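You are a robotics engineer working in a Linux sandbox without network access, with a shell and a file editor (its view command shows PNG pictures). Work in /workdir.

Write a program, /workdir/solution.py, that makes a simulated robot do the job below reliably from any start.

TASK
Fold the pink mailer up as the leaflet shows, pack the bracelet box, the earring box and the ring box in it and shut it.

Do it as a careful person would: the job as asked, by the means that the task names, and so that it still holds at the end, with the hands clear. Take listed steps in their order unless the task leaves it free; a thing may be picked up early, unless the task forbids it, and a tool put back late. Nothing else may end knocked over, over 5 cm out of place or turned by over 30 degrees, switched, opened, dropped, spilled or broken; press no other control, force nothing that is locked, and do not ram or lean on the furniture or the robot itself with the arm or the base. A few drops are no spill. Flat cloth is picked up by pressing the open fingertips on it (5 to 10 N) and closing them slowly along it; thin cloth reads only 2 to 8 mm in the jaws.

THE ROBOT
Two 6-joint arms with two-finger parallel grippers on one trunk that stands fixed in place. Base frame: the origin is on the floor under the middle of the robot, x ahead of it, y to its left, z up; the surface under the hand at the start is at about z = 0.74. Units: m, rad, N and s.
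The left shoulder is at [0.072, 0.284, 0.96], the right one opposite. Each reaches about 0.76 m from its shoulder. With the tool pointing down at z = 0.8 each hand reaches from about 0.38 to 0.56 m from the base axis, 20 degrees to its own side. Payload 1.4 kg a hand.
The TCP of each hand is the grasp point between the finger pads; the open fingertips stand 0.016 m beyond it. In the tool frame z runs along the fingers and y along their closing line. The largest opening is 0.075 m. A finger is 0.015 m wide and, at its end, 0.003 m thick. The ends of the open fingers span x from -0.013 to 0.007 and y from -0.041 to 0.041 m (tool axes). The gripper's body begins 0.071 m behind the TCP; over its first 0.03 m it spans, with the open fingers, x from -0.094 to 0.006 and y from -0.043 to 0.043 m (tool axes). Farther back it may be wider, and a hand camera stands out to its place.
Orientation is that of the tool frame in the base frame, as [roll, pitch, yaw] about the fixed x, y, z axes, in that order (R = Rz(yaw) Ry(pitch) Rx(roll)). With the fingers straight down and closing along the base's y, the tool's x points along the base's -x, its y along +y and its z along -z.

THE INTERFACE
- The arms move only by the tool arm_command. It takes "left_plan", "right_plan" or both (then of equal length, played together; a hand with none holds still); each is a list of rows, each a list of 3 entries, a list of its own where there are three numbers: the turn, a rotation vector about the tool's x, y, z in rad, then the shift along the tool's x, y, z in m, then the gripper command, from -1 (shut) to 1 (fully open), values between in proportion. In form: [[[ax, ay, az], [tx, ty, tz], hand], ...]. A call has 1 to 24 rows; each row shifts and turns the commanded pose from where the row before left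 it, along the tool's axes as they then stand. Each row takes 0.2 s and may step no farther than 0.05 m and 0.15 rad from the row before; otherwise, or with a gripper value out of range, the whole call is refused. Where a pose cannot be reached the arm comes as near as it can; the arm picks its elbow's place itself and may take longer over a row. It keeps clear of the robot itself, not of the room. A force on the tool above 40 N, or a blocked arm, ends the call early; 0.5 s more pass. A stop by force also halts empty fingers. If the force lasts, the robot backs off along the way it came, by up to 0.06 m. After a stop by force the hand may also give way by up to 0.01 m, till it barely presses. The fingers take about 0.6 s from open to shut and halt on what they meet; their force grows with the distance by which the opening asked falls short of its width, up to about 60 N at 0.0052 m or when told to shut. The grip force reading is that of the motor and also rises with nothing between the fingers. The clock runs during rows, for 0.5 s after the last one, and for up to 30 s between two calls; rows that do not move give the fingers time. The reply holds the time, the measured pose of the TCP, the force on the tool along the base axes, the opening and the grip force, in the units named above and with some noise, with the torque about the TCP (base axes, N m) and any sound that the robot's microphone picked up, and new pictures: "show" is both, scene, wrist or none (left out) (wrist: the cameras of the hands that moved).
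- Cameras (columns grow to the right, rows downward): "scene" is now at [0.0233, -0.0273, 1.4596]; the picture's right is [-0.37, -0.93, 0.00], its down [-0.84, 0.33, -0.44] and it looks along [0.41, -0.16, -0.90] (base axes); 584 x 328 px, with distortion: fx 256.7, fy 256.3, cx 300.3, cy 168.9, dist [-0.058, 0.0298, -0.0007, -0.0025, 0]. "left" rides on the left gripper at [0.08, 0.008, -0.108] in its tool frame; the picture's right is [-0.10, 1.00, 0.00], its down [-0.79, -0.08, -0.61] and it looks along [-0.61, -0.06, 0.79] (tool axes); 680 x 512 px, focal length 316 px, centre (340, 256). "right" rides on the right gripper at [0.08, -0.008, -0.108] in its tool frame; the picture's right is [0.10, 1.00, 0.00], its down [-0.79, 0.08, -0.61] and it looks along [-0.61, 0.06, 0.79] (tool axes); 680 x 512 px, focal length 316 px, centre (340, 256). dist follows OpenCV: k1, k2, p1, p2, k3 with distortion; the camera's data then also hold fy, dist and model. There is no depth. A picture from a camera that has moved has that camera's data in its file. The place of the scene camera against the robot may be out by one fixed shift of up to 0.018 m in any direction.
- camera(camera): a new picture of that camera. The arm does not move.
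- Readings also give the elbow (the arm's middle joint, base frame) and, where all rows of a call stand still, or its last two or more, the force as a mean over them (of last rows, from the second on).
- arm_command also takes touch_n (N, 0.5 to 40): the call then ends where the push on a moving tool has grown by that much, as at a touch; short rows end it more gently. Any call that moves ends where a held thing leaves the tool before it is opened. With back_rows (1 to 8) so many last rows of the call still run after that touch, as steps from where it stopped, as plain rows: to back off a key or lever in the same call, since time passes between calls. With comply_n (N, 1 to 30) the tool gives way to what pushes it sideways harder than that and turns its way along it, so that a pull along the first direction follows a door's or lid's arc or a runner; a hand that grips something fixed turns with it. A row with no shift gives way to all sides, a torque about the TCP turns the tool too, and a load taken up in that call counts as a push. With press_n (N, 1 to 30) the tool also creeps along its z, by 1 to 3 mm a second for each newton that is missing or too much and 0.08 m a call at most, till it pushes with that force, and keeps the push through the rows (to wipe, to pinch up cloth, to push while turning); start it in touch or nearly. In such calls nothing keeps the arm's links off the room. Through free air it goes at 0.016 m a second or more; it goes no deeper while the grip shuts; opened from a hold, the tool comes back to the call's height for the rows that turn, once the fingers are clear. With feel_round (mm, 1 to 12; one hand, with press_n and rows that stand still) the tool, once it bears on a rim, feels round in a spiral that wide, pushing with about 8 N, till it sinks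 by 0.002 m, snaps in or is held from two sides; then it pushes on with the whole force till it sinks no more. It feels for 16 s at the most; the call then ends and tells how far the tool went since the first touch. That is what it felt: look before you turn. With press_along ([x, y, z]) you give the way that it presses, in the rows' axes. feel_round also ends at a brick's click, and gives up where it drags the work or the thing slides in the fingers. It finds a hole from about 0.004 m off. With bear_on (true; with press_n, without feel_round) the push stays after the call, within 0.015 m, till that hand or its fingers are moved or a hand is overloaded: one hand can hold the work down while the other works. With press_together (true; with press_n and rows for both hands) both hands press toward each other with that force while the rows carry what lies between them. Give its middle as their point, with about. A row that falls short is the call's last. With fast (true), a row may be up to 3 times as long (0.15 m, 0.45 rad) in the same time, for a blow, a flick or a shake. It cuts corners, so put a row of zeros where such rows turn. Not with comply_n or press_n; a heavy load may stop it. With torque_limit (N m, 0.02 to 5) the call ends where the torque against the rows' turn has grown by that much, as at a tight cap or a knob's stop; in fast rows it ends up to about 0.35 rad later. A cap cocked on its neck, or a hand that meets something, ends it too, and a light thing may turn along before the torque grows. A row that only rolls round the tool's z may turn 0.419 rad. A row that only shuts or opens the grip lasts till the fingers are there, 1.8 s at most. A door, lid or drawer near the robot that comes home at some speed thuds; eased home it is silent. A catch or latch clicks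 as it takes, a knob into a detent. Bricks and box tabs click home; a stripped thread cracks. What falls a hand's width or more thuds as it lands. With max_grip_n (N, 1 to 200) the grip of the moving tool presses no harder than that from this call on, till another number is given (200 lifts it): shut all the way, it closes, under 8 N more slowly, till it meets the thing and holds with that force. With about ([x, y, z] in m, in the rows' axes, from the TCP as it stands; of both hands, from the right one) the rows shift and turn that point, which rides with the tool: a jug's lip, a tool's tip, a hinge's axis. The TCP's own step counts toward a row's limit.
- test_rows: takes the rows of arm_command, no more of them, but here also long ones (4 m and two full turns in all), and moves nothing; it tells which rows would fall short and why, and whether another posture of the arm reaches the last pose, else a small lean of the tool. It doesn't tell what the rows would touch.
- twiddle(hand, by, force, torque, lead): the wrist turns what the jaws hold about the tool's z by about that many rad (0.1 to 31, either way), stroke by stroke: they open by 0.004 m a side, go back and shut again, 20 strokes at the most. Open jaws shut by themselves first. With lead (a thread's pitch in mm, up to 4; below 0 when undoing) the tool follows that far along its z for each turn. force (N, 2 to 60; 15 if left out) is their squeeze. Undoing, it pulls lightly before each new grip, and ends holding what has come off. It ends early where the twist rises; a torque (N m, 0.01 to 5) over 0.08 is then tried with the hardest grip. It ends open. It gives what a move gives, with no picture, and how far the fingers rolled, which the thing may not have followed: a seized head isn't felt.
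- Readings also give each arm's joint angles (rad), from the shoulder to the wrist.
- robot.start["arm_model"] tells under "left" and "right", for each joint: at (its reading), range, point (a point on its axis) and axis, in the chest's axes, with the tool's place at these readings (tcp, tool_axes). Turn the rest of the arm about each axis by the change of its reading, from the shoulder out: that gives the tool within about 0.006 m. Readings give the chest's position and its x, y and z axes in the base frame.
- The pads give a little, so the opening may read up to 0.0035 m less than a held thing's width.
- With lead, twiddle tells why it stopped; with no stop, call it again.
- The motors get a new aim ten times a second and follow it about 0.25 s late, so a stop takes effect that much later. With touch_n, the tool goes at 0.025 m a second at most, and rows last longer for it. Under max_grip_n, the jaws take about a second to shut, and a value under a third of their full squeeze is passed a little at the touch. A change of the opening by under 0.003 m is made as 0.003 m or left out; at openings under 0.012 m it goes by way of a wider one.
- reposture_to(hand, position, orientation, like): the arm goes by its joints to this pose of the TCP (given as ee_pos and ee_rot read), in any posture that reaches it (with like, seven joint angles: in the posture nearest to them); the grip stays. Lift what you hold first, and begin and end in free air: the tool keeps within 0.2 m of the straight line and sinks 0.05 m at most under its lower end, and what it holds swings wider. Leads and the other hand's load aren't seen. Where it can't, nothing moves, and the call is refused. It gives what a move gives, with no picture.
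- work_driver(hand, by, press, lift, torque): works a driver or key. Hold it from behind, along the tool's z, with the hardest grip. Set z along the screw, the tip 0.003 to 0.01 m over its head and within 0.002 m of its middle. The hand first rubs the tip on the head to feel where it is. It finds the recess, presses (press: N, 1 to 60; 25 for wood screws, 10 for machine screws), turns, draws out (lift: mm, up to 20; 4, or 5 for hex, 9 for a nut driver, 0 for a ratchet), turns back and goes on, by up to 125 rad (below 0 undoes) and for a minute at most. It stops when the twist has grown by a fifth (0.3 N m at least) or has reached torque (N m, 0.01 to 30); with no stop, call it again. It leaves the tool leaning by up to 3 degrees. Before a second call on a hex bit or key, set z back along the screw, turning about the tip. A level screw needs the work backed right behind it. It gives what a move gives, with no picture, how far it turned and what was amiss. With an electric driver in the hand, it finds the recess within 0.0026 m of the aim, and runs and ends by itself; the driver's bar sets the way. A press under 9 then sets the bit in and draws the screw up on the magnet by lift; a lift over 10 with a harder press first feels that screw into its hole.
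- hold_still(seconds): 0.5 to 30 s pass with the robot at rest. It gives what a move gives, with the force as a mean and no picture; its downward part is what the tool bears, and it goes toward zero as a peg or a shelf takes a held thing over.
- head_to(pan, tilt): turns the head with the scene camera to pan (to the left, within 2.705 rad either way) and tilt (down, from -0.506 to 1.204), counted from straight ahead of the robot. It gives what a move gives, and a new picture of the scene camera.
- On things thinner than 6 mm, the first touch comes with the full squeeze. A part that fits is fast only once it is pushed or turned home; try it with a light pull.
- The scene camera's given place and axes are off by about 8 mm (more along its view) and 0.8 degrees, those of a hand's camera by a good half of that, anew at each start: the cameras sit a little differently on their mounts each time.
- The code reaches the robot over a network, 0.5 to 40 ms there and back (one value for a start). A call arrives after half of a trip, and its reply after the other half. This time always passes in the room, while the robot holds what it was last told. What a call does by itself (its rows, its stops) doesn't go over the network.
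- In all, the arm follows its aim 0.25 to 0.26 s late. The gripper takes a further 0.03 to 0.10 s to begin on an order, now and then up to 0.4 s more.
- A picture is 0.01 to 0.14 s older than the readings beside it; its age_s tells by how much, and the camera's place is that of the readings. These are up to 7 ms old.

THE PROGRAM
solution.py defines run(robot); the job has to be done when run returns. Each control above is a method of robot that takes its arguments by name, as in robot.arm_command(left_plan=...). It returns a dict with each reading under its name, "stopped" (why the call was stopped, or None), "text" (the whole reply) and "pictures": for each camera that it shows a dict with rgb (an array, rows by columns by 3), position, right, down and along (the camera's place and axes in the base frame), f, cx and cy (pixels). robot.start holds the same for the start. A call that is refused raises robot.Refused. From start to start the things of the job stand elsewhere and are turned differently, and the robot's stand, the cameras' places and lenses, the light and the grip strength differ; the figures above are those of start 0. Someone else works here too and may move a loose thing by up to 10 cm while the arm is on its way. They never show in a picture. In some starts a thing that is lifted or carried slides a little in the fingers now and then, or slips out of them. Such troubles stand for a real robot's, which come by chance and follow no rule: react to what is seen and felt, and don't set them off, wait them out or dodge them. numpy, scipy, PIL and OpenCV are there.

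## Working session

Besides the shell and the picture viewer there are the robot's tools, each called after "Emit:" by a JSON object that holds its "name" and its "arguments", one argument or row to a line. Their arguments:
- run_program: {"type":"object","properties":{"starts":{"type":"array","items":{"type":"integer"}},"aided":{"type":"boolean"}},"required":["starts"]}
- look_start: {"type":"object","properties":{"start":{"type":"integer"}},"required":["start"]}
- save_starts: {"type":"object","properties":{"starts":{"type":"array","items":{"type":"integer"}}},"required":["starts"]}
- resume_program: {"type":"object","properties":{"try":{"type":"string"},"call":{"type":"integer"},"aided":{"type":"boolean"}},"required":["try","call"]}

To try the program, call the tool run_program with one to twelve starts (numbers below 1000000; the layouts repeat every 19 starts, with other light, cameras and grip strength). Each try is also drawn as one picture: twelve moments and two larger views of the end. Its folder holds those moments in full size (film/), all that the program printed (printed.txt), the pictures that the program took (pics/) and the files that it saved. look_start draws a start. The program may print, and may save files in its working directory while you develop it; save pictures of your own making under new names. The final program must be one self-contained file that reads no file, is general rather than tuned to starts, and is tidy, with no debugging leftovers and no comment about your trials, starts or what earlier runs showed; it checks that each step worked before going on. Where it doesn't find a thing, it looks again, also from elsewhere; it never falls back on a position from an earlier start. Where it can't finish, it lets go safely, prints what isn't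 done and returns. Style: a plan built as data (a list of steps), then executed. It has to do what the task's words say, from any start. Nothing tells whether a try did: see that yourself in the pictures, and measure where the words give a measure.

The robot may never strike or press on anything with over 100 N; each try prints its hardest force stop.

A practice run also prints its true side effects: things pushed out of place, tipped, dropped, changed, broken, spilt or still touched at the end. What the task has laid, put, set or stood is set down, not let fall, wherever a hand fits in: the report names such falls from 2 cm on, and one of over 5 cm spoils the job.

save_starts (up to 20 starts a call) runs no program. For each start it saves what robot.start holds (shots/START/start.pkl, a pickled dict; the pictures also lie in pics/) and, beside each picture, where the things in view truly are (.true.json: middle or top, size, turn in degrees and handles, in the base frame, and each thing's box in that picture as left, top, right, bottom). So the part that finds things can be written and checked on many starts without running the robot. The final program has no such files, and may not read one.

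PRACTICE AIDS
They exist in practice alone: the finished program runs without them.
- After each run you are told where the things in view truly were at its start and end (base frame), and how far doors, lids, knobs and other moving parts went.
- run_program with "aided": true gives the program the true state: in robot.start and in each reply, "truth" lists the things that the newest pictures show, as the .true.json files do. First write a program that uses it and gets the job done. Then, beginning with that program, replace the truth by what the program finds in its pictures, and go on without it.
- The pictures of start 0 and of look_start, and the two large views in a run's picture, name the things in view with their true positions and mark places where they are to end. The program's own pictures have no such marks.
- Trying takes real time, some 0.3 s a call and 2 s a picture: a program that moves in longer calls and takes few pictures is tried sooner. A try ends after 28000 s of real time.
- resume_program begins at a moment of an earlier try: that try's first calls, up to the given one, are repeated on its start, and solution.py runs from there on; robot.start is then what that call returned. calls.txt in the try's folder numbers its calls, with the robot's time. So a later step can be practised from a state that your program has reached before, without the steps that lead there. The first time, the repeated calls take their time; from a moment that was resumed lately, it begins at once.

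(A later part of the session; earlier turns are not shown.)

```bash
cd /workdir/dev; cat core.py panels.py
```

```text
import cv2
import numpy as np
from scipy.ndimage import map_coordinates
from scipy.optimize import least_squares
from scipy.spatial.transform import Rotation

TABLE = 740.0
CARD = 3.0
DOWN = np.diag([-1.0, 1.0, -1.0])
UP = np.array([0.0, 0.0, 1.0])
JOINTS = [0, 1, 3, 4, 5, 6]


class Trouble(Exception):
    """A step could not be finished."""


# ---------------------------------------------------------------- geometry

def vec(*values):
    return np.array(values, float)


def unit(v):
    return v / (np.linalg.norm(v, axis=-1, keepdims=True) + 1e-12)


def turn(axis, degrees):
    """Rotation matrix about a unit axis."""
    x, y, z = axis
    k = np.array([[0, -z, y], [z, 0, -x], [-y, x, 0]], float)
    a = np.radians(degrees)
    return np.eye(3) + np.sin(a) * k + (1 - np.cos(a)) * k @ k


def rx(degrees):
    return turn((1, 0, 0), degrees)


def ry(degrees):
    return turn((0, 1, 0), degrees)


def rz(degrees):
    return turn((0, 0, 1), degrees)


def exp_rot(v):
    """Rotation matrix of a rotation vector in degrees."""
    size = np.linalg.norm(v)
    return turn(v / size, size) if size > 1e-9 else np.eye(3)


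def log_rot(rot):
    """Rotation vector, in degrees, of a rotation matrix."""
    return np.degrees(Rotation.from_matrix(rot).as_rotvec())


class Pose:
    """A rigid frame: its origin and its axes."""

    def __init__(self, at, rot):
        self.at, self.rot = np.array(at, float), rot

    def __matmul__(self, other):
        if isinstance(other, Pose):
            return Pose(self.at + self.rot @ other.at, self.rot @ other.rot)
        return np.asarray(other, float) @ self.rot.T + self.at

    def inverse(self):
        return Pose(-self.rot.T @ self.at, self.rot.T)

    def shifted(self, by):
        return Pose(self.at + by, self.rot)

    def nudged(self, change):
        return Pose(self.at + change[:3], exp_rot(change[3:6]) @ self.rot)

    def change_to(self, other):
        return np.r_[other.at - self.at, log_rot(other.rot @ self.rot.T)]


def on_table(x, y, yaw):
    return Pose((x, y, TABLE), rz(yaw))


# ---------------------------------------------------------------- pictures

class View:
    """One picture, with the camera's place and what the pixels look like."""

    def __init__(self, picture):
        axes = np.c_[picture['right'], picture['down'], picture['along']]
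        self.given = Pose(1000 * np.array(picture['position']), Rotation.from_matrix(axes).as_matrix())
        self.pose = self.given
        self.focal = vec(picture['f'], picture.get('fy', picture['f']))
        self.centre = vec(picture['cx'], picture['cy']) - 0.5
        self.dist = np.array(picture.get('dist', np.zeros(5)), float)
        self.rgb = cv2.GaussianBlur(np.asarray(picture['rgb'], np.float32), (0, 0), 0.6)
        logs = np.log(self.rgb + 6)
        self.pink = logs[..., 0] + logs[..., 2] - 2 * logs[..., 1]
        self.light = self.rgb.mean(2)

    def project(self, points, pose=None):
        pose = pose or self.pose
        c = (points - pose.at) @ pose.rot
        x, y = (c[:, :2] / np.maximum(c[:, 2:], 1.0)).T
        k1, k2, p1, p2, k3 = self.dist
        r = np.minimum(x * x + y * y, 3.0)
        s = 1 + k1 * r + k2 * r ** 2 + k3 * r ** 3
        return self.centre + self.focal * np.c_[x * s + 2 * p1 * x * y + p2 * (r + 2 * x * x),
                                                y * s + 2 * p2 * x * y + p1 * (r + 2 * y * y)]


def sample(image, pixels):
    return map_coordinates(image, [pixels[..., 1], pixels[..., 0]], order=1, cval=np.nan)


# ---------------------------------------------------------------- the flat blank

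OUTLINE = [[(-116.8, 12), (-116.8, 89)], [(-114.4, 95), (-112.5, 117.3), (-98.9, 141.5), (-62, 141.5)],
           [(-57.6, 144), (-57.6, 154)], [(-53.7, 156), (-50.7, 218.5)], [(-49, 218.8), (-41, 218.8)],
           [(-17, 218.8), (17, 218.8)], [(41, 218.8), (49, 218.8)], [(50.7, 218.5), (53.7, 156)],
           [(57.6, 154), (57.6, 144)], [(62, 141.5), (98.9, 141.5), (112.7, 117.3), (114.4, 95)],
           [(122.2, 94.4), (129.3, 105.7), (140.4, 116.5), (153.6, 126.1), (165.8, 133.2), (201.6, 133.3), (219.7, 82.5)],
           [(230, 77), (261.3, 77), (270.6, 73.6), (277.1, 67.7), (281.1, 58.6), (281.1, 0)]]


def outline_points(step=4.0):
    points, normals = [], []
    for line in OUTLINE:
        for a, b in zip(np.array(line, float), np.array(line[1:], float)):
            count = max(1, int(np.linalg.norm(b - a) / step))
            dx, dy = unit(b - a)
            for s in (np.arange(count) + 0.5) / count:
                x, y = a + s * (b - a)
                points += [(x, y, CARD), (x, -y, CARD)]
                normals += [(-dy, dx, 0), (-dy, -dx, 0)]
    return np.array(points), np.array(normals)


def pink_edges(view, pixels, normals, reach):
    """Where pink ends along each normal, within reach pixels: (found, offsets)."""
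    steps = np.arange(-reach - 8, reach + 9)
    spots = pixels[:, None] + steps[None, :, None] * normals[:, None]
    pink, light = sample(view.pink, spots), sample(view.light, spots)
    middle = np.arange(8, 9 + 2 * reach)

    def mean(values, first, last):
        return sum(values[:, middle + j] for j in range(first, last + 1)) / (last - first + 1)

    inside = mean(pink, -4, -2)
    fall = mean(pink, -2, -1) - mean(pink, 1, 2)
    likely = (inside > 0.2) & (inside - mean(pink, 5, 8) > 0.25) & (mean(light, 5, 8) > 0.6 * mean(light, -4, -2))
    score = np.where(likely, fall, -1) - 0.002 * np.abs(steps[middle])
    best, rows = score.argmax(1), np.arange(len(pixels))
    found = (score[rows, best] > 0.08) & (best > 0) & (best < 2 * reach)
    a, b, c = (fall[rows, np.clip(best, 1, 2 * reach - 1) + j] for j in (-1, 0, 1))
    return found, best - reach + np.clip(np.nan_to_num(0.5 * (a - c) / (a - 2 * b + c - 1e-9)), -0.7, 0.7)


def camera_from_blank(view, guess, reaches=(40, 30, 20, 12, 6, 4, 3, 3)):
    """The camera's pose in the flat blank's frame and how well it is known, or None."""
    points, outward = outline_points()
    pose = guess
    for reach in reaches:
        pixels = view.project(points, pose)
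        along = view.project(points + np.cross(outward, UP), pose) - pixels
        normals = unit(np.c_[along[:, 1], -along[:, 0]])
        normals *= np.sign(((view.project(points + outward, pose) - pixels) * normals).sum(1))[:, None]
        found, offsets = pink_edges(view, pixels, normals, reach)
        if found.sum() < 40:
            return None
        seen, normals = (pixels + offsets[:, None] * normals)[found], normals[found]

        def misfit(change):
            gaps = ((view.project(points[found], pose.nudged(change)) - seen) * normals).sum(1)
            return np.r_[gaps, reach * change * np.repeat([0.02, 0.035], 3)]

        fit = least_squares(misfit, np.zeros(6), loss='cauchy', f_scale=max(0.5, reach / 5),
                            x_scale=np.repeat([3, 0.6], 3), max_nfev=15)
        pose = pose.nudged(fit.x)
    if np.median(np.abs(fit.fun[:-6])) > 0.45:
        return None
    return pose, np.linalg.inv(fit.jac.T @ fit.jac)


def find_fingertips(view, expected):
    """The pixels of the two fingertips, which are dark and point up the picture."""
    tips = []
    for u, v in expected.astype(int) - 30:
        patch = cv2.resize(view.light[v:v + 60, u:u + 60], None, fx=4, fy=4, interpolation=cv2.INTER_CUBIC)
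        level = np.percentile(patch, (3, 65)).mean()
        _, labels, stats, _ = cv2.connectedComponentsWithStats((patch < level).astype(np.uint8))
        rows, columns = np.nonzero(labels == 1 + stats[1:, 4].argmax())
        tips.append((u + (columns[rows < rows.min() + 10].mean() + 0.5) / 4 - 0.5, v + rows.min() / 4 - 0.5))
    return np.array(tips)


# ---------------------------------------------------------------- the arms

class Arm:
    """One arm: its kinematics, the errors of its readings, and the pose it was last told."""

    MASSES = vec(0, 1.2, 1.0, 0.45, 0.4, 0.7)
    SAG = vec(0, 0.04, 0.11, 0.53, 0.25, -0.6)
    SPREAD = vec(0.5, 0.7, 0.4, 4, 4, 4, 20, 20, 10, 4, 4, 5, 0.4, 0.4, 0.3)

    def __init__(self, side, start):
        model = start['arm_model'][side]
        chest = Pose(1000 * np.array(start['chest position']), np.array(start['chest axes'], float).T)
        self.side, self.sign = side, 1 if side == 'left' else -1
        self.zero = np.degrees(model['at'])[JOINTS]
        self.limits = np.degrees(model['range'])[JOINTS]
        self.points = chest @ (1000 * np.array(model['point'])[JOINTS])
        self.axes = unit(np.array(model['axis'])[JOINTS] @ chest.rot.T)
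        tool_axes = Rotation.from_matrix(np.array(model['tool_axes']).T).as_matrix()
        self.tool = chest @ Pose(1000 * np.array(model['tcp']), tool_axes)
        self.errors = np.zeros(15)
        self.take(start)
        self.told, self.opening = self.read, 75.0
        self.mount = self.read.inverse() @ View(start['pictures'][side]).given

    def take(self, reply):
        rot = Rotation.from_euler('xyz', reply[self.side + '_ee_rot']).as_matrix()
        self.read = Pose(1000 * np.array(reply[self.side + '_ee_pos']), rot)
        self.joints = np.degrees(reply[self.side + '_joint angles'])[JOINTS]
        self.width = 1000 * reply[self.side + '_width']
        self.force = np.array(reply[self.side + '_wrist_force'])
        self.torque = np.array(reply[self.side + '_torque'])

    def chain(self, joints):
        """The tool's pose by the book, with each joint's point and axis."""
        frame, points, axes = Pose((0, 0, 0), np.eye(3)), [], []
        for point, axis, angle in zip(self.points, self.axes, joints - self.zero):
            points.append(frame @ point)
            axes.append(frame.rot @ axis)
            rot = turn(axis, angle)
            frame = frame @ Pose(point - rot @ point, rot)
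        return frame @ self.tool, np.array(points), np.array(axes)

    def corrected(self, read, joints, errors=None):
        """Where the tool truly is when it reads so."""
        errors = self.errors if errors is None else errors
        book, points, axes = self.chain(joints)
        centres = np.r_[(points[:4] + points[1:5]) / 2, [points[5], book @ (-40, 0, -100)]]
        weights = np.cumsum(self.MASSES[::-1])[::-1]
        moments = np.cumsum((self.MASSES[:, None] * centres)[::-1], 0)[::-1] - weights[:, None] * points
        torques = -9.81e-3 * (moments[:, 1] * axes[:, 0] - moments[:, 0] * axes[:, 1])
        bent = self.chain(joints + errors[:6] + self.SAG * torques)[0]
        return Pose(read.at + bent.at - book.at + errors[6:9], bent.rot @ book.rot.T @ read.rot)

    def camera(self, tool, errors=None):
        errors = self.errors if errors is None else errors
        return tool @ self.mount.nudged(errors[9:])

    @property
    def pose(self):
        return self.corrected(self.read, self.joints)

    def solve(self, goal, joints):
        """Joint readings that truly put the tool at goal, and the distance left."""
        for _ in range(40):
            book, points, axes = self.chain(joints)
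            gap = self.corrected(book, joints).change_to(goal) * (1, 1, 1, 3, 3, 3)
            if np.linalg.norm(gap) < 0.05:
                break
            slope = np.r_[np.radians(np.cross(axes, book.at - points)).T, 3 * axes.T]
            step = slope.T @ np.linalg.solve(slope @ slope.T + 0.01 * np.eye(6), gap)
            joints = np.clip(joints + step * min(1, 20 / np.abs(step).max()), *self.limits.T)
        return joints, np.linalg.norm(gap)

    def calibrate(self, sights, blank):
        """Fit the reading errors to sights of the flat blank and of the fingertips."""
        def misfit(errors):
            gaps = [errors / self.SPREAD]
            for view, read, joints, width, seen, spread, tips in sights:
                tool = self.corrected(read, joints, errors)
                gap = seen.change_to(blank.inverse() @ self.camera(tool, errors))
                gaps.append(np.linalg.solve(np.linalg.cholesky(spread + np.diag([0.8] * 3 + [0.03] * 3)), gap))
                gaps.append(1.5 * (view.project(fingertips(width), self.mount.nudged(errors[9:])) - tips).ravel())
            return np.concatenate(gaps)

        fit = least_squares(misfit, self.errors, loss='soft_l1', f_scale=2.0, x_scale=self.SPREAD, max_nfev=20)
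        self.errors = fit.x
        return np.sqrt(np.mean(fit.fun ** 2))


def fingertips(width):
    """The corners of the two fingertips that the hand's camera sees, in the tool frame."""
    return np.array([(6.1, side * (width / 2 + 1.65), 15.5) for side in (1, -1)])
# ---------------------------------------------------------------- the mailer's panels
# name: (parent, a point of its crease, the way it points when flat, outline when flat)
def sheet(x0, x1, y0, y1):
    return [(x0, y0), (x1, y0), (x1, y1), (x0, y1)]


def mailer_panels():
    ear = [(59.3, 89.8), (114.7, 89.8), (112.7, 117), (99, 141.5), (62, 141.5), (59.3, 138.5)]
    wing = [(120, 81.7), (219.7, 81.7), (201.6, 133.3), (165.8, 133.2), (153.6, 126.1), (140.4, 116.5),
            (129.3, 105.7), (122.2, 94.4)]
    tuck = [(227.4, 77), (261.3, 77), (270.6, 73.6), (277.1, 67.7), (281.1, 58.6)]
    panels = {'base': (None, (0, 0), (1, 0), sheet(-56.6, 56.6, -93.3, 93.3)),
              'front wall': ('base', (-56.6, 0), (-1, 0), sheet(-116.8, -56.6, -89.8, 89.8)),
              'back wall': ('base', (56.6, 0), (1, 0), sheet(56.6, 117.5, -89.8, 89.8)),
              'lid': ('back wall', (117.5, 0), (1, 0), sheet(117.5, 227.4, -81.7, 81.7)),
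              'tuck flap': ('lid', (227.4, 0), (1, 0), tuck + [(x, -y) for x, y in tuck[::-1]])}
    for side, s in (('left', 1), ('right', -1)):
        for name, parent, crease, outline in (
                ('front ear', 'front wall', (-87, 89.8), [(-x, y) for x, y in ear]),
                ('back ear', 'back wall', (87, 89.8), ear),
                ('lid wing', 'lid', (170, 81.7), wing),
                ('outer wall', 'base', (0, 93.3), sheet(-57.4, 57.4, 93.3, 154.3)),
                ('wall top', side + ' outer wall', (0, 154.3), sheet(-53.7, 53.7, 154.3, 161)),
                ('inner wall', side + ' wall top', (0, 161), [(-53.7, 161), (53.7, 161), (50.7, 218.8), (-50.7, 218.8)])):
            panels[side + ' ' + name] = (parent, (crease[0], s * crease[1]), (0, s), [(x, s * y) for x, y in outline])
    return {name: (parent, vec(*crease, CARD / 2), vec(*way, 0), np.array(outline, float))
            for name, (parent, crease, way, outline) in panels.items()}


PANELS = mailer_panels()


def unfold(angles):
    """Each panel's pose in the mailer's frame, for these crease angles."""
    poses = {}
    for name, (parent, crease, way, _) in PANELS.items():
        rot = turn(np.cross(way, UP), angles.get(name, 0.0))
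        poses[name] = poses[parent] @ Pose(crease - rot @ crease, rot) if parent else Pose((0, 0, 0), np.eye(3))
    return poses
```

```bash
cd /workdir/dev; cat sim.py; cat loc.py mk.py f3 e35.py e36.py; sed -n '/^def in_plane/,$p' folds_old3.py | sed -n '18,50p'
```

```text
# my own rough model of the robot and the blank, for planning
import mujoco,pickle,numpy as np,cv2
from scipy.spatial import ConvexHull
from scipy.spatial.transform import Rotation as Rot
import core; from core import *
exec(open('/workdir/dev/panels.py').read())
S=lambda a:' '.join('%.6g'%v for v in np.ravel(a))
def box(x0,x1,y0,y1,z0,z1): return np.array([(x,y,z) for x in(x0,x1) for y in(y0,y1) for z in(z0,z1)],float)
def rod(a,b,r):
    d=unit(b-a);u=unit(np.cross(d,(.3,.5,.8)));v=np.cross(d,u);t=np.linspace(0,2*np.pi,10)[:-1]
    ring=r*(np.outer(np.cos(t),u)+np.outer(np.sin(t),v));return np.r_[a+ring,b+ring]
def sl(z,x0,x1,t): return [(x,y,z) for x in(x0,x1) for y in(0,t)]
FING=[np.array(sl(16,-6,6,3)+sl(4,-13,6.5,5),float),np.array(sl(4,-13,6.5,5)+sl(-25,-41,7,12),float),np.array(sl(-25,-41,7,12)+sl(-45,-74,7,22)+sl(-62,-94,7,22),float)]
STIFF={'front wall':20,'back wall':20,'lid':18,'tuck flap':17,'ear':6.0,'wing':11,'wall top':19}
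PARTS=('body','motor','cam','wrist','wrist2','p1','m1','p2','m2')
class Refused(Exception): pass
class Sim:
    Refused=Refused
    def __init__(s,mailer=(380,0,0),rest={},muf=.8,muc=.5,err=0,seed=0,latched=(),neg=-170,boxes=(),upper={},top=14.5,hard=.03,gsm=6e-7):
        STIFF['wall top']=top;s.hard=hard
        st=pickle.load(open('/workdir/shots/13/start.pkl','rb'));s.start=st;s.rng=np.random.default_rng(seed);s.err=err
        core.Arm.SAG=np.zeros(6);s.arms={k:Arm(k,st) for k in('left','right')};meshes=[];s.shapes={}
        def geom(name,v,fr,col,ct=1,ca=1,mass=0,pr=0):
            meshes.append(f'<mesh name="{name}" vertex="{S(v/1e3)}"/>');s.shapes[name]=(v,ConvexHull(v).simplices,col)
            return f'<geom name="{name}" type="mesh" mesh="{name}" friction="{fr} .002 0" contype="{ct}" conaffinity="{ca}" mass="{mass}" priority="{pr}"/>'
        W='';act='';eq=''
        for k,a in s.arms.items():
            K=k[0].upper();ct,ca=(2,5) if k=='left' else (4,3);P=a.points;T=a.tool;col=(200,160,120) if k=='left' else (120,180,120)
            G=lambda n,v,fr=.6:geom(K+n,v,fr,col,ct,ca,pr=2)
            cen=np.r_[(P[:4]+P[1:5])/2,[P[5],T@(-40,0,-100)]]
            for j in range(6):
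                W+=f'<body name="{K}{j}" gravcomp="1"><inertial pos="{S(cen[j]/1e3)}" mass="{max(.2,a.MASSES[j])}" diaginertia=".002 .002 .002"/><joint name="{K}{j}" pos="{S(P[j]/1e3)}" axis="{S(a.axes[j])}" armature="{.03 if j<3 else .004}" damping="{(6,12,6,.9,.8,.4)[j]}" frictionloss="{(.3,.8,.35,.06,.05,.04)[j]}" solimpfriction=".99 .999 .001" solreffriction=".004 1"/>'
                act+=f'<position joint="{K}{j}" kp="{(100,250,100,20,17,10)[j]}"/>'
                if j==1: W+=G('upper',rod(P[1],P[2],38))
                if j==2: W+=G('fore',rod(P[2]+(P[3]-P[2])*.1,P[3],35))
                if j==3: W+=G('wrist',rod(P[3]-a.axes[3]*35,P[3]+a.axes[3]*35,32))+G('wrist2',rod(P[4]-a.axes[4]*10,P[4]+a.axes[4]*70,30))
            W+=G('body',T@box(-94,6,-47,47,-85,-62))+G('motor',T@rod(vec(-44,0,-85),vec(-44,0,-195),28))+G('cam',T@(box(-21,21,-21,21,-21,21)@ry(-37).T+(88,8*a.sign,-118)))+G('bar',T@rod(vec(-20,0,-140),vec(80,0,-140),7))
            for n,g in(('p',1),('m',-1)):
                W+=f'<body name="{K}{n}" gravcomp="1"><inertial pos="{S(T@(0,0,-40)/1e3)}" mass=".1" diaginertia="1e-4 1e-4 1e-4"/><joint name="{K}{n}" type="slide" axis="{S(T.rot[:,1]*g)}" range="0 .0375" armature=".5" damping="60" solreflimit=".004 1"/>'
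                W+=''.join(G(n+str(i),T@(f*(1,g,1)),muf) for i,f in enumerate(FING))+'</body>'
            act+=f'<position joint="{K}p" kp="40000" forcerange="-120 120"/>';eq+=f'<joint joint1="{K}p" joint2="{K}m" solref=".003 1" solimp=".99 .999 .001"/>'
            W+='</body>'*6
        def panel(n):
            par,c,u,o=PANELS[n];v=np.array([(x,y,z) for x,y in o for z in(0,3)]);area=ConvexHull(o).volume
            if n.endswith('ear'): v[:,0]=np.sign(v[:,0])*np.maximum(abs(v[:,0]),60.2)
            k=next((v_ for k_,v_ in STIFF.items() if n.endswith(k_)),12.3)*.0573
            j='<freejoint/>' if not par else f'<joint name="{n}" pos="{S(c/1e3)}" axis="{S(np.cross(u,UP))}" stiffness="{k}" damping="{k*.012}" frictionloss="{k*.01}" solimpfriction=".9999 .9999 .001" solreffriction=".004 1" armature="5e-5" range="{np.radians(neg)} 3" solreflimit=".004 1"/>'
            return f'<body name="{n}">'+j+geom(n,v,muc,(190,150,240),mass=area*gsm*(1.5 if not par else 1))+''.join(panel(m) for m in PANELS if PANELS[m][0]==n)+'</body>'
        W+=panel('base')+geom('table',box(180,900,-600,600,700,740),.65,(150,200,220),pr=1)
        for i,(sz,at) in enumerate(boxes): W+=f'<body pos="{S(np.array(at)/1e3)}"><freejoint/>'+geom('box%d'%i,box(*np.outer(sz,(-.5,.5)).ravel()),.5,(200,200,0),mass=.03)+'</body>'
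        ex=""+"".join(f'<exclude body1="base" body2="{d} inner wall"/>' for d in('left','right'))
        s.m=m=mujoco.MjModel.from_xml_string(f'<mujoco><compiler angle="radian"/><option timestep=".001" integrator="implicitfast" cone="elliptic" impratio="10"/><default><geom solref=".003 1" solimp=".97 .995 .001"/></default><asset>{"".join(meshes)}</asset><worldbody>{W}</worldbody><contact>{ex}</contact><equality>{eq}</equality><actuator>{act}</actuator></mujoco>')
        s.d=d=mujoco.MjData(m);s.d2=mujoco.MjData(m);s.names=[n for n in PANELS if n!='base'];s.hq=np.array([m.joint(n).qposadr[0] for n in s.names]);s.bq=m.jnt_qposadr[m.body('base').jntadr[0]]
        M=on_table(*mailer);d.qpos[s.bq:s.bq+7]=np.r_[M.at/1e3,Rot.from_matrix(M.rot).as_quat(scalar_first=True)]
        r0=np.array([rest.get(n,0) for n in s.names],float);d.qpos[s.hq]=np.radians(r0);s.hj=np.array([m.joint(n).id for n in s.names]);s.hd=m.jnt_dofadr[s.hj];s.k0=m.jnt_stiffness[s.hj].copy();s.c=np.where(r0>75,.65,.55);s.set=np.array([upper.get(n,r) for n,r in zip(s.names,r0)],float)/s.c;s.worn=abs(s.set);s.latched=set(latched);s.cmd={};s.shots=[];s.touch={};s.peak=np.zeros(len(s.hq));s.off={}
        for i,(k,a) in enumerate(s.arms.items()):
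            q=a.solve(Pose((250,a.sign*380,976),DOWN),a.joints)[0];s.cmd[k]=[a.chain(q)[0],q,75.];s.off[k]=s.rng.normal(size=6)*err*vec(.12,.1,.12,.15,.15,.3)
            d.qpos[8*i:8*i+8]=np.r_[np.radians(q-a.zero+s.off[k]),.0375,.0375];d.ctrl[7*i:7*i+7]=d.qpos[8*i:8*i+7]
        s.run(300);s.start=dict(st,**s.reply(),local=s);s.start['pictures']=st['pictures'];s.touch={}
    def run(s,n,goal=None):
        m,d=s.m,s.d
        if goal is not None: d.ctrl[6::7]=np.where(goal[6::7]>d.qpos[6:16:8],np.maximum(d.ctrl[6::7],d.qpos[6:16:8]),d.ctrl[6::7])
        c0=d.ctrl.copy();f=np.zeros(6)
        for i in range(0,n,10):
            if goal is not None:
                c=c0+(goal-c0)*(i+10)/n;c[6::7]=d.ctrl[6::7]+np.clip(goal[6::7]-d.ctrl[6::7],-.0007,.0007);d.ctrl[:]=c
            q=d.qpos[s.hq];y=.216;s.peak=np.maximum(s.peak,np.degrees(q))
            qd=np.degrees(q);s.set=np.where(qd-10.5>s.set,qd-10.5,np.where(qd+10.5<s.c*s.set*.5,(qd+10.5)/np.where(qd>-10.5,s.c*.5,1),s.set));s.worn=np.maximum(s.worn,abs(s.set));s.c=np.minimum(.65,s.c+.00012*((s.set>3)&(qd>s.set+5)))
            band=.6+.059*s.worn;kk=s.k0*(10.5+s.hard*s.worn)/(10.5+(1-s.c)*s.worn+2*band-1.2)
            m.qpos_spring[s.hq]=np.radians(s.c*s.set-np.sign(s.set)*(band-.6));m.jnt_stiffness[s.hj]=kk;m.dof_frictionloss[s.hd]=kk*np.radians(band)
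            for side in('left','right'):
                ix=[s.names.index(side+n) for n in(' outer wall',' wall top',' inner wall')]
                if side not in s.latched and q[ix[1]]+q[ix[2]]+q[ix[0]]>4.67 and q[ix[1]]>1.4: s.latched.add(side);s.heard='heard: click, click'
                if side in s.latched:
                    m.qpos_spring[s.hq[ix]]=np.radians([89.6,84,95.5])
                    for j in ix: m.joint(s.names[j]).stiffness=6;m.joint(s.names[j]).damping=.1
            mujoco.mj_step(m,d,10)
            if i%50==0:
                for j in range(d.ncon):
                    a,b=sorted((m.geom(d.contact[j].geom1).name,m.geom(d.contact[j].geom2).name))
                    if a=='table' or b=='table' and a[0] not in 'LR': continue
                    mujoco.mj_contactForce(m,d,j,f)
                    if f[0]>.3: s.touch[a,b]=max(s.touch.get((a,b),0),f[0])
    def reply(s):
        d=s.d;o=dict(stopped=None,text='',pictures={},time_s=d.time,dry2=1)
        for i,(k,a) in enumerate(s.arms.items()):
            q=np.degrees(d.qpos[8*i:8*i+6])+a.zero-s.off[k];T,P,A=a.chain(q);J=np.r_[np.cross(A,(T.at-P)/1e3).T,A.T]
            o.update({k+'_ee_pos':T.at/1e3,k+'_ee_rot':Rot.from_matrix(T.rot).as_euler('xyz'),k+'_joint angles':np.insert(np.radians(q),2,0),k+'_width':2*d.qpos[8*i+6],k+'_wrist_force':-np.linalg.solve(J.T,d.actuator_force[7*i:7*i+6])[:3],k+'_torque':-np.linalg.solve(J.T,d.actuator_force[7*i:7*i+6])[3:],k+'_grip_force':-d.actuator_force[7*i+6]/2})
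        R=d.body('base').xmat.reshape(3,3)
        o['truth']=[dict(name='pink mailer',centre=d.body('base').xpos.copy(),yaw=np.degrees(np.arctan2(R[1,0],R[0,0]))-90,tilt=np.degrees(np.arccos(min(1,R[2,2]))))]+[dict(name='pink mailer '+n,now=np.degrees(d.qpos[j]),pivot=d.xanchor[s.m.joint(n).id].copy()) for n,j in zip(s.names,s.hq)]
        return o
    def reposture_to(s,hand,position,orientation,like):
        T=Pose(1e3*np.array(position),Rot.from_euler('xyz',orientation).as_matrix());a=s.arms[hand];i=list(s.arms).index(hand);q=a.solve(T,s.cmd[hand][1])[0];s.cmd[hand][:2]=T,q
        goal=s.d.ctrl.copy();goal[7*i:7*i+6]=np.radians(q-a.zero+s.off[hand]);s.run(500,goal);return s.reply()
    bear={};heard=''
    def arm_command(s,show=None,max_grip_n=None,press_n=None,bear_on=False,**kw):
        s.bear={k:v for k,v in s.bear.items() if k+'_plan' not in kw}
        if press_n: s.bear.update({k:(press_n+2,s.cmd[k][0].rot@np.array(kw['press_along'])) for k in s.arms if k+'_plan' in kw})
        o=s.rows(show,max_grip_n,**kw)
        if press_n and not bear_on: s.bear={k:v for k,v in s.bear.items() if k+'_plan' not in kw}
        return o
    def rows(s,show,max_grip_n,**kw):
        n=max(len(kw.get(k+'_plan',[])) for k in s.arms);text=''
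        for r in range(n):
            goal=s.d.ctrl.copy();shut=False
            for i,(k,a) in enumerate(s.arms.items()):
                if k in s.bear:
                    s.cmd[k][0]=s.cmd[k][0].shifted(s.bear[k][1]*np.clip(.2*(s.bear[k][0]+s.reply()[k+'_wrist_force']@s.bear[k][1]),-4,4));s.cmd[k][1]=a.solve(*s.cmd[k][:2])[0];goal[7*i:7*i+6]=np.radians(s.cmd[k][1]-a.zero+s.off[k])
                if k+'_plan' in kw:
                    if max_grip_n and (s.cmd[k][2]>0 or 2*max_grip_n>-s.m.actuator_forcerange[7*i+6,0]): s.m.actuator_forcerange[7*i+6]=(-2*min(60,max_grip_n),120)
                    t,sh,g=kw[k+'_plan'][r];assert np.linalg.norm(t)<=.15 and np.linalg.norm(sh)<=.05
                    T=s.cmd[k][0]@Pose(1e3*np.array(sh),exp_rot(np.degrees(t)));q,e=a.solve(T,s.cmd[k][1]);w=(g+1)*37.5
                    shut|=w!=s.cmd[k][2] and np.linalg.norm(sh)<1e-5 and np.linalg.norm(t)<1e-4;s.cmd[k]=[T,q,w]
                    if e>2: text='out of reach'
                    goal[7*i:7*i+7]=np.r_[np.radians(q-a.zero+s.off[k]),(w if w else -5)/2e3]
            s.run(700 if shut else 200,goal)
            s.d2.qpos[:]=s.d.qpos;s.d2.qpos[:6]=goal[:6];s.d2.qpos[8:14]=goal[7:13];mujoco.mj_kinematics(s.m,s.d2)
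            for nm,(v,_,_) in s.shapes.items():
                if nm[0] in'LR' and nm[1:] not in('upper','fore'):
                    b=s.d2.body(s.m.geom(nm).bodyid[0]);w=v@b.xmat.reshape(3,3).T+b.xpos*1e3;cam=nm[1:] in('cam','bar');w=w[w[:,2]<(845 if cam else 890)]
                    if len(w) and w[:,0].min()<(156 if cam else 184): s.touch[nm,'KEEP']=max(s.touch.get((nm,'KEEP'),0),(156 if cam else 184)-w[:,0].min())
            near=min((1e3*mujoco.mj_geomDistance(s.m,s.d2,s.m.geom('L'+a).id,s.m.geom('R'+b).id,.03,None) or 30,a,b) for a in PARTS for b in PARTS)
            if near[0]<20: s.touch['L'+near[1],'R'+near[2]+'!']=max(s.touch.get(('L'+near[1],'R'+near[2]+'!'),0),20-near[0])
        s.run(400,goal);o=s.reply();o['text']=text+s.heard;s.heard=''
        if show: s.snap()
        return o
    def camera(s,camera): return s.reply()
    def hold_still(s,seconds): s.run(int(min(seconds,10)*1000));return s.reply()
    def head_to(s,**k): return s.reply()
    def contacts(s):
        ab=lambda n:n if n[0] in 'LR' else ''.join(w[0] for w in n.split()) if ' ' in n else n
        t=' '.join('%s~%s:%.0f'%(ab(a),ab(b),f) for (a,b),f in sorted(s.touch.items()));s.touch={};return t
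    def snap(s,tag=''):
        tri=[];d=s.d
        for n,(v,fs,col) in s.shapes.items():
            if n in('table','plate') or n[1:] in('upper','fore','wrist','wrist2'): continue
            b=d.body(s.m.geom(n).bodyid[0]);w=v@b.xmat.reshape(3,3).T+b.xpos*1e3;tri+=[(w[f],col) for f in fs]
        s.shots.append((tri,d.body('base').xpos*1e3))
    def picture(s,views=((200,30),),size=230,span=380,cols=6):
        ims=[];c=s.shots[0][1]+(0,0,70)
        for i,(tri,_) in enumerate(s.shots):
            col_=[]
            for az,el in views:
                e=rz(az)@ry(-el)@vec(1,0,0);r=unit(np.cross(UP,e));R=np.array([r,np.cross(r,e),e]);im=np.full((size,size,3),235,np.uint8);zb=np.full((size,size),-1e9)
                for w,col in tri:
                    p=(w-c)@R.T*size/span;p[:,:2]+=size/2;n=np.cross(p[1]-p[0],p[2]-p[0])
                    if abs(n[2])<1e-6: continue
                    mk=np.zeros((size,size),np.uint8);cv2.fillConvexPoly(mk,(p[:,:2]*16).astype(np.int32),1,shift=4);y,x=np.nonzero(mk)
                    z=np.clip(p[0,2]-(n[0]*(x-p[0,0])+n[1]*(y-p[0,1]))/n[2],p[:,2].min(),p[:,2].max());ok=z>zb[y,x];zb[y[ok],x[ok]]=z[ok]
                    im[y[ok],x[ok]]=np.array(col)*(.5+.5*abs(unit(n)@unit(vec(.4,-.6,.7))))
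                col_.append(im)
            im=np.vstack(col_);cv2.putText(im,str(i),(3,14),0,.5,(0,0,0),1);ims.append(im)
        cols=min(cols,len(ims));ims+=[ims[0]*0]*(-len(ims)%cols)
        cv2.imwrite('/tmp/a.png',np.vstack([np.hstack(ims[i:i+cols]) for i in range(0,len(ims),cols)]))
#!/usr/bin/env python3
# loc.py exp.py [key=value ...]: run an experiment on my own model
import sys,os,time,numpy as np
from sim import *
src=open('core.py').read()+open('panels.py').read()+open('devlib.py').read()+open('folds.py').read()+'STATE=None\nBASE=0\n'+open(sys.argv[1]).read()
G={};exec(compile(src,'exp','exec'),G);G['Arm'].SAG=np.zeros(6)
kw=dict(G.get('LOCAL',{}));views=G.get('VIEWS',((200,30),))
for a in sys.argv[2:]:
    k,v=a.split('=',1)
    if k.isupper(): G[k]=eval(v)
    else: kw[k]=eval(v)
os.chdir('/tmp');t=time.time();r=Sim(**kw)
try: G['run'](r)
finally:
    if r.shots: r.picture(G.get('VIEWS',views))
    print('end',G['angles'](r.reply()),'sim %.0fs real %.0fs'%(r.d.time,time.time()-t))
#!/usr/bin/env python3
# mk.py exp.py [run call]
import sys,glob,pickle,base64,re,py_compile
src=open('core.py').read()+open('panels.py').read()+open('devlib.py').read()+open('folds.py').read()
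state='STATE=None\nBASE=0\n'
if len(sys.argv)>2:
    d=sorted(glob.glob('/workdir/runs/'+sys.argv[2]+'*'))[-1];n=int(sys.argv[3])
    log=pickle.load(open(d+'/log.pkl','rb'));base=int(re.search(r'^BASE=(\d+)',open(d+'/solution.py').read(),re.M).group(1))
    st=log[n-base-1]['state']
    src=src.replace("""[Arm(k,robot.start) for k in('left','right')] if STATE is None else pickle.loads(base64.b64decode(STATE))[0]""","""[revive(d) for d in pickle.loads(base64.b64decode(STATE))[0]]""").replace("s.mailer=pickle.loads(base64.b64decode(STATE))[1]","s.mailer=Pose(**pickle.loads(base64.b64decode(STATE))[1])")
    state='STATE=%r\nBASE=%d\ndef revive(d):\n    a=Arm.__new__(Arm);a.__dict__={k:(Pose(**v) if isinstance(v,dict) else v) for k,v in d.items()};return a\n'%(base64.b64encode(pickle.dumps(st)),n)
    print(d.split('/')[-1],n)
open('../solution.py','w').write(src+state+open(sys.argv[1]).read());py_compile.compile('../solution.py',doraise=True)
#!/bin/bash
sed -E 's/[LR](be|fe|i|o|t)=[0-9]* //g; s/ [bf]=[0-9]*//g; s/[lr][bf]e~[lr][oi]w:[0-9]* *//g; s/base~[lr][bf]e:[0-9]* *//g; s/[lr][bf]e~[lr]wt:[0-9]* *//g' | ./flt ${1:-260}
LOCAL=dict(mailer=(425,-18,10),latched=('right','left'),rest={'right lid wing':14,'back wall':88,'lid':-15,'front wall':88,**{s+k:v for s in('left','right') for k,v in {' inner wall':95,' outer wall':89,' wall top':84,' front ear':90,' back ear':90}.items()}});VIEWS=((180,5),(270,5))
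def run(robot):
    global SHOW
    g=Rig(robot);L,R=g.arms;g.angle={'lid':-16};SHOW='scene'
    g.track();ready(g,L,R);drag(g,R,on_table(380,0,0));ready(g,R);g.track()
    tuck_crease(g,R,L);wings_crease(g,R,L);g.track();lid_lower(g,L,R);lid_shut(g,R,L);ready(g,L,R,show='both');g.track();dwell(g)
LOCAL=dict(mailer=(380,0,0),muf=.7,gsm=4e-7,latched=('right','left'),rest={'right lid wing':14,'back wall':88,'lid':-15,'front wall':88,**{s+k:v for s in('left','right') for k,v in {' inner wall':95,' outer wall':89,' wall top':84,' front ear':90,' back ear':90}.items()}});VIEWS=((180,5),(270,5))
def run(robot):
    global SHOW
    g=Rig(robot);L,R=g.arms;g.angle={'lid':-16};SHOW='scene'
    if g.local: g.track();ready(g,L,R);g.quiet=True;tuck_crease(g,R,L);g.quiet=False
    g.angle['right lid wing']=14
    wing_fold(g,R,LU);g.go(R,*unstaple(R,LU),tag='un');off=wall_grip(g,R)
    g.go(L,wing_grip(L,LU,0,30,r=-14),wing_grip(L,LU,0,30,100,r=-14),tag='let');wing_fold(g,L,LU);off();lid_lower(g,L,LU)
    g.angle['tuck flap']=99;lid_shut(g,L,R);ready(g,L,R,show='both');g.track();dwell(g)
    g.move({P:[T(0,0,0,(35,s*130,30)),T(0,0,0,(35,s*20,0))],H:[wing_grip(H,l0,a0,50,70),wing_grip(H,l0,0,50,r=-14)]},tag='at',show=SHOW)
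    g.go(H,wing_grip(H,l0,0,r=-14),None,wing_grip(H,LU,0,r=-14),tag='grip',max_grip_n=200,show=SHOW)
    g.go(P,*[T(b,ip(b,20,0,80,58)) for b in np.linspace(-12,TB,12)],step=10,tag='fold',show=SHOW)
    p,R,*_=T(TB);mid=lambda w,up=0:(lid_frame('lid',LU)@(227.4-24+up,s*5,w/2),R,TIP,w)
    g.go(P,mid(40),mid(20),mid(TW),None,step=4,tag='staple',show=SHOW);dwell(g)
    g.go(P,mid(50),mid(50,50),(mid(50,50)[0]+(0,s*130,0),R,TIP,50),tag='back',show=SHOW)
WB=88
def wings_crease(g,P,H):
    a0=g.angle.get(P.side+' lid wing',0);A=(P,H);l0=LU
    g.go(P,wing_grip(P,l0,a0+25,50,110),wing_grip(P,l0,a0,50,60),wing_grip(P,l0,a0,50),wing_grip(P,l0,a0),None,tag='grip',max_grip_n=40,show=SHOW)
    g.go(H,wing_grip(H,l0,0,20,r=-14),wing_grip(H,l0,0,20),wing_grip(H,l0,0),None,tag='regrip',max_grip_n=40,show=SHOW)
    g.move({a:[wing_grip(a,l0,b) for b in np.linspace(20,WB,7)] for a in A},tag='turn',show=SHOW)
    g.move({a:[wing_grip(a,l0,70),wing_grip(a,l0,48),wing_grip(a,l0,48,24),wing_grip(a,l0,48,24,60)] for a in A},tag='back',max_grip_n=200,show=SHOW)
SG,SL,SA,LD=62,77,120,48
def staple(P,lid,a,w=None,F=0,down=0,out=0):
    s=P.sign;U=lid_frame('lid',lid);R=in_plane(s,SG,-1);r=ip(a,45,36,SA,30);W=lid_frame(P.side+' lid wing',lid,a=a);w=w or 30*np.sin(np.radians(SA))+1
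    p=W@(117.5+SL,s*(81.7+r),-1-3*max(0,np.sin(np.radians(a-20))));side=int(np.sign(R[2,1]))
    return (p+(0,s*out,0),U.rot@R,finger(side,w),w,(0,-s*F,-down))
def lid_lower(g,*A):
    l0=g.angle.get('lid',-16);T=staple
    g.move({P:[T(P,l0,45,55,out=70),T(P,l0,45,55,out=15)] for P in A},tag='at',show=SHOW)
    g.move({P:[T(P,l0,45,55),T(P,l0,65,55,2.5),T(P,l0,85,55,4.5),T(P,l0,105,55,4.5),T(P,l0,SA,55,4),T(P,l0,SA,None,4)] for P in A},step=12,tag='in',show=SHOW)
    g.move({P:[T(P,f,SA,None,4,3) for f in np.linspace(l0,LD,8)] for P in A},step=12,tag='down',show=SHOW)
TR,TE,HL=33,118,60
def lid_shut(g,P,H):
    """H presses the lid, P tucks the flap"""
    s=P.sign;b0=g.angle.get('tuck flap',95)
    off=lambda a:[staple(a,LD,95,40),staple(a,LD,90,44,out=10),staple(a,LD,90,44,out=55)]
    def D(lid,F=4,up=0,out=0):
        p,R,_,_,n=against('lid',{'back wall':90,'lid':lid},(117.5+HL,-s*8),aim(-s,150,85,35),(0,0,F))
        return (p+(0,-s*out,up),R,TIP,0,n+(0,0,-F/3))
    def T(lid,b,f=1,off=0):
        p,R,_,_,n=against('tuck flap',{'back wall':90,'lid':lid,'tuck flap':b},(227.4+TR,s*2),aim(s,100,135,40),(0,0,f*moment(b,154,b0)/TR))
```

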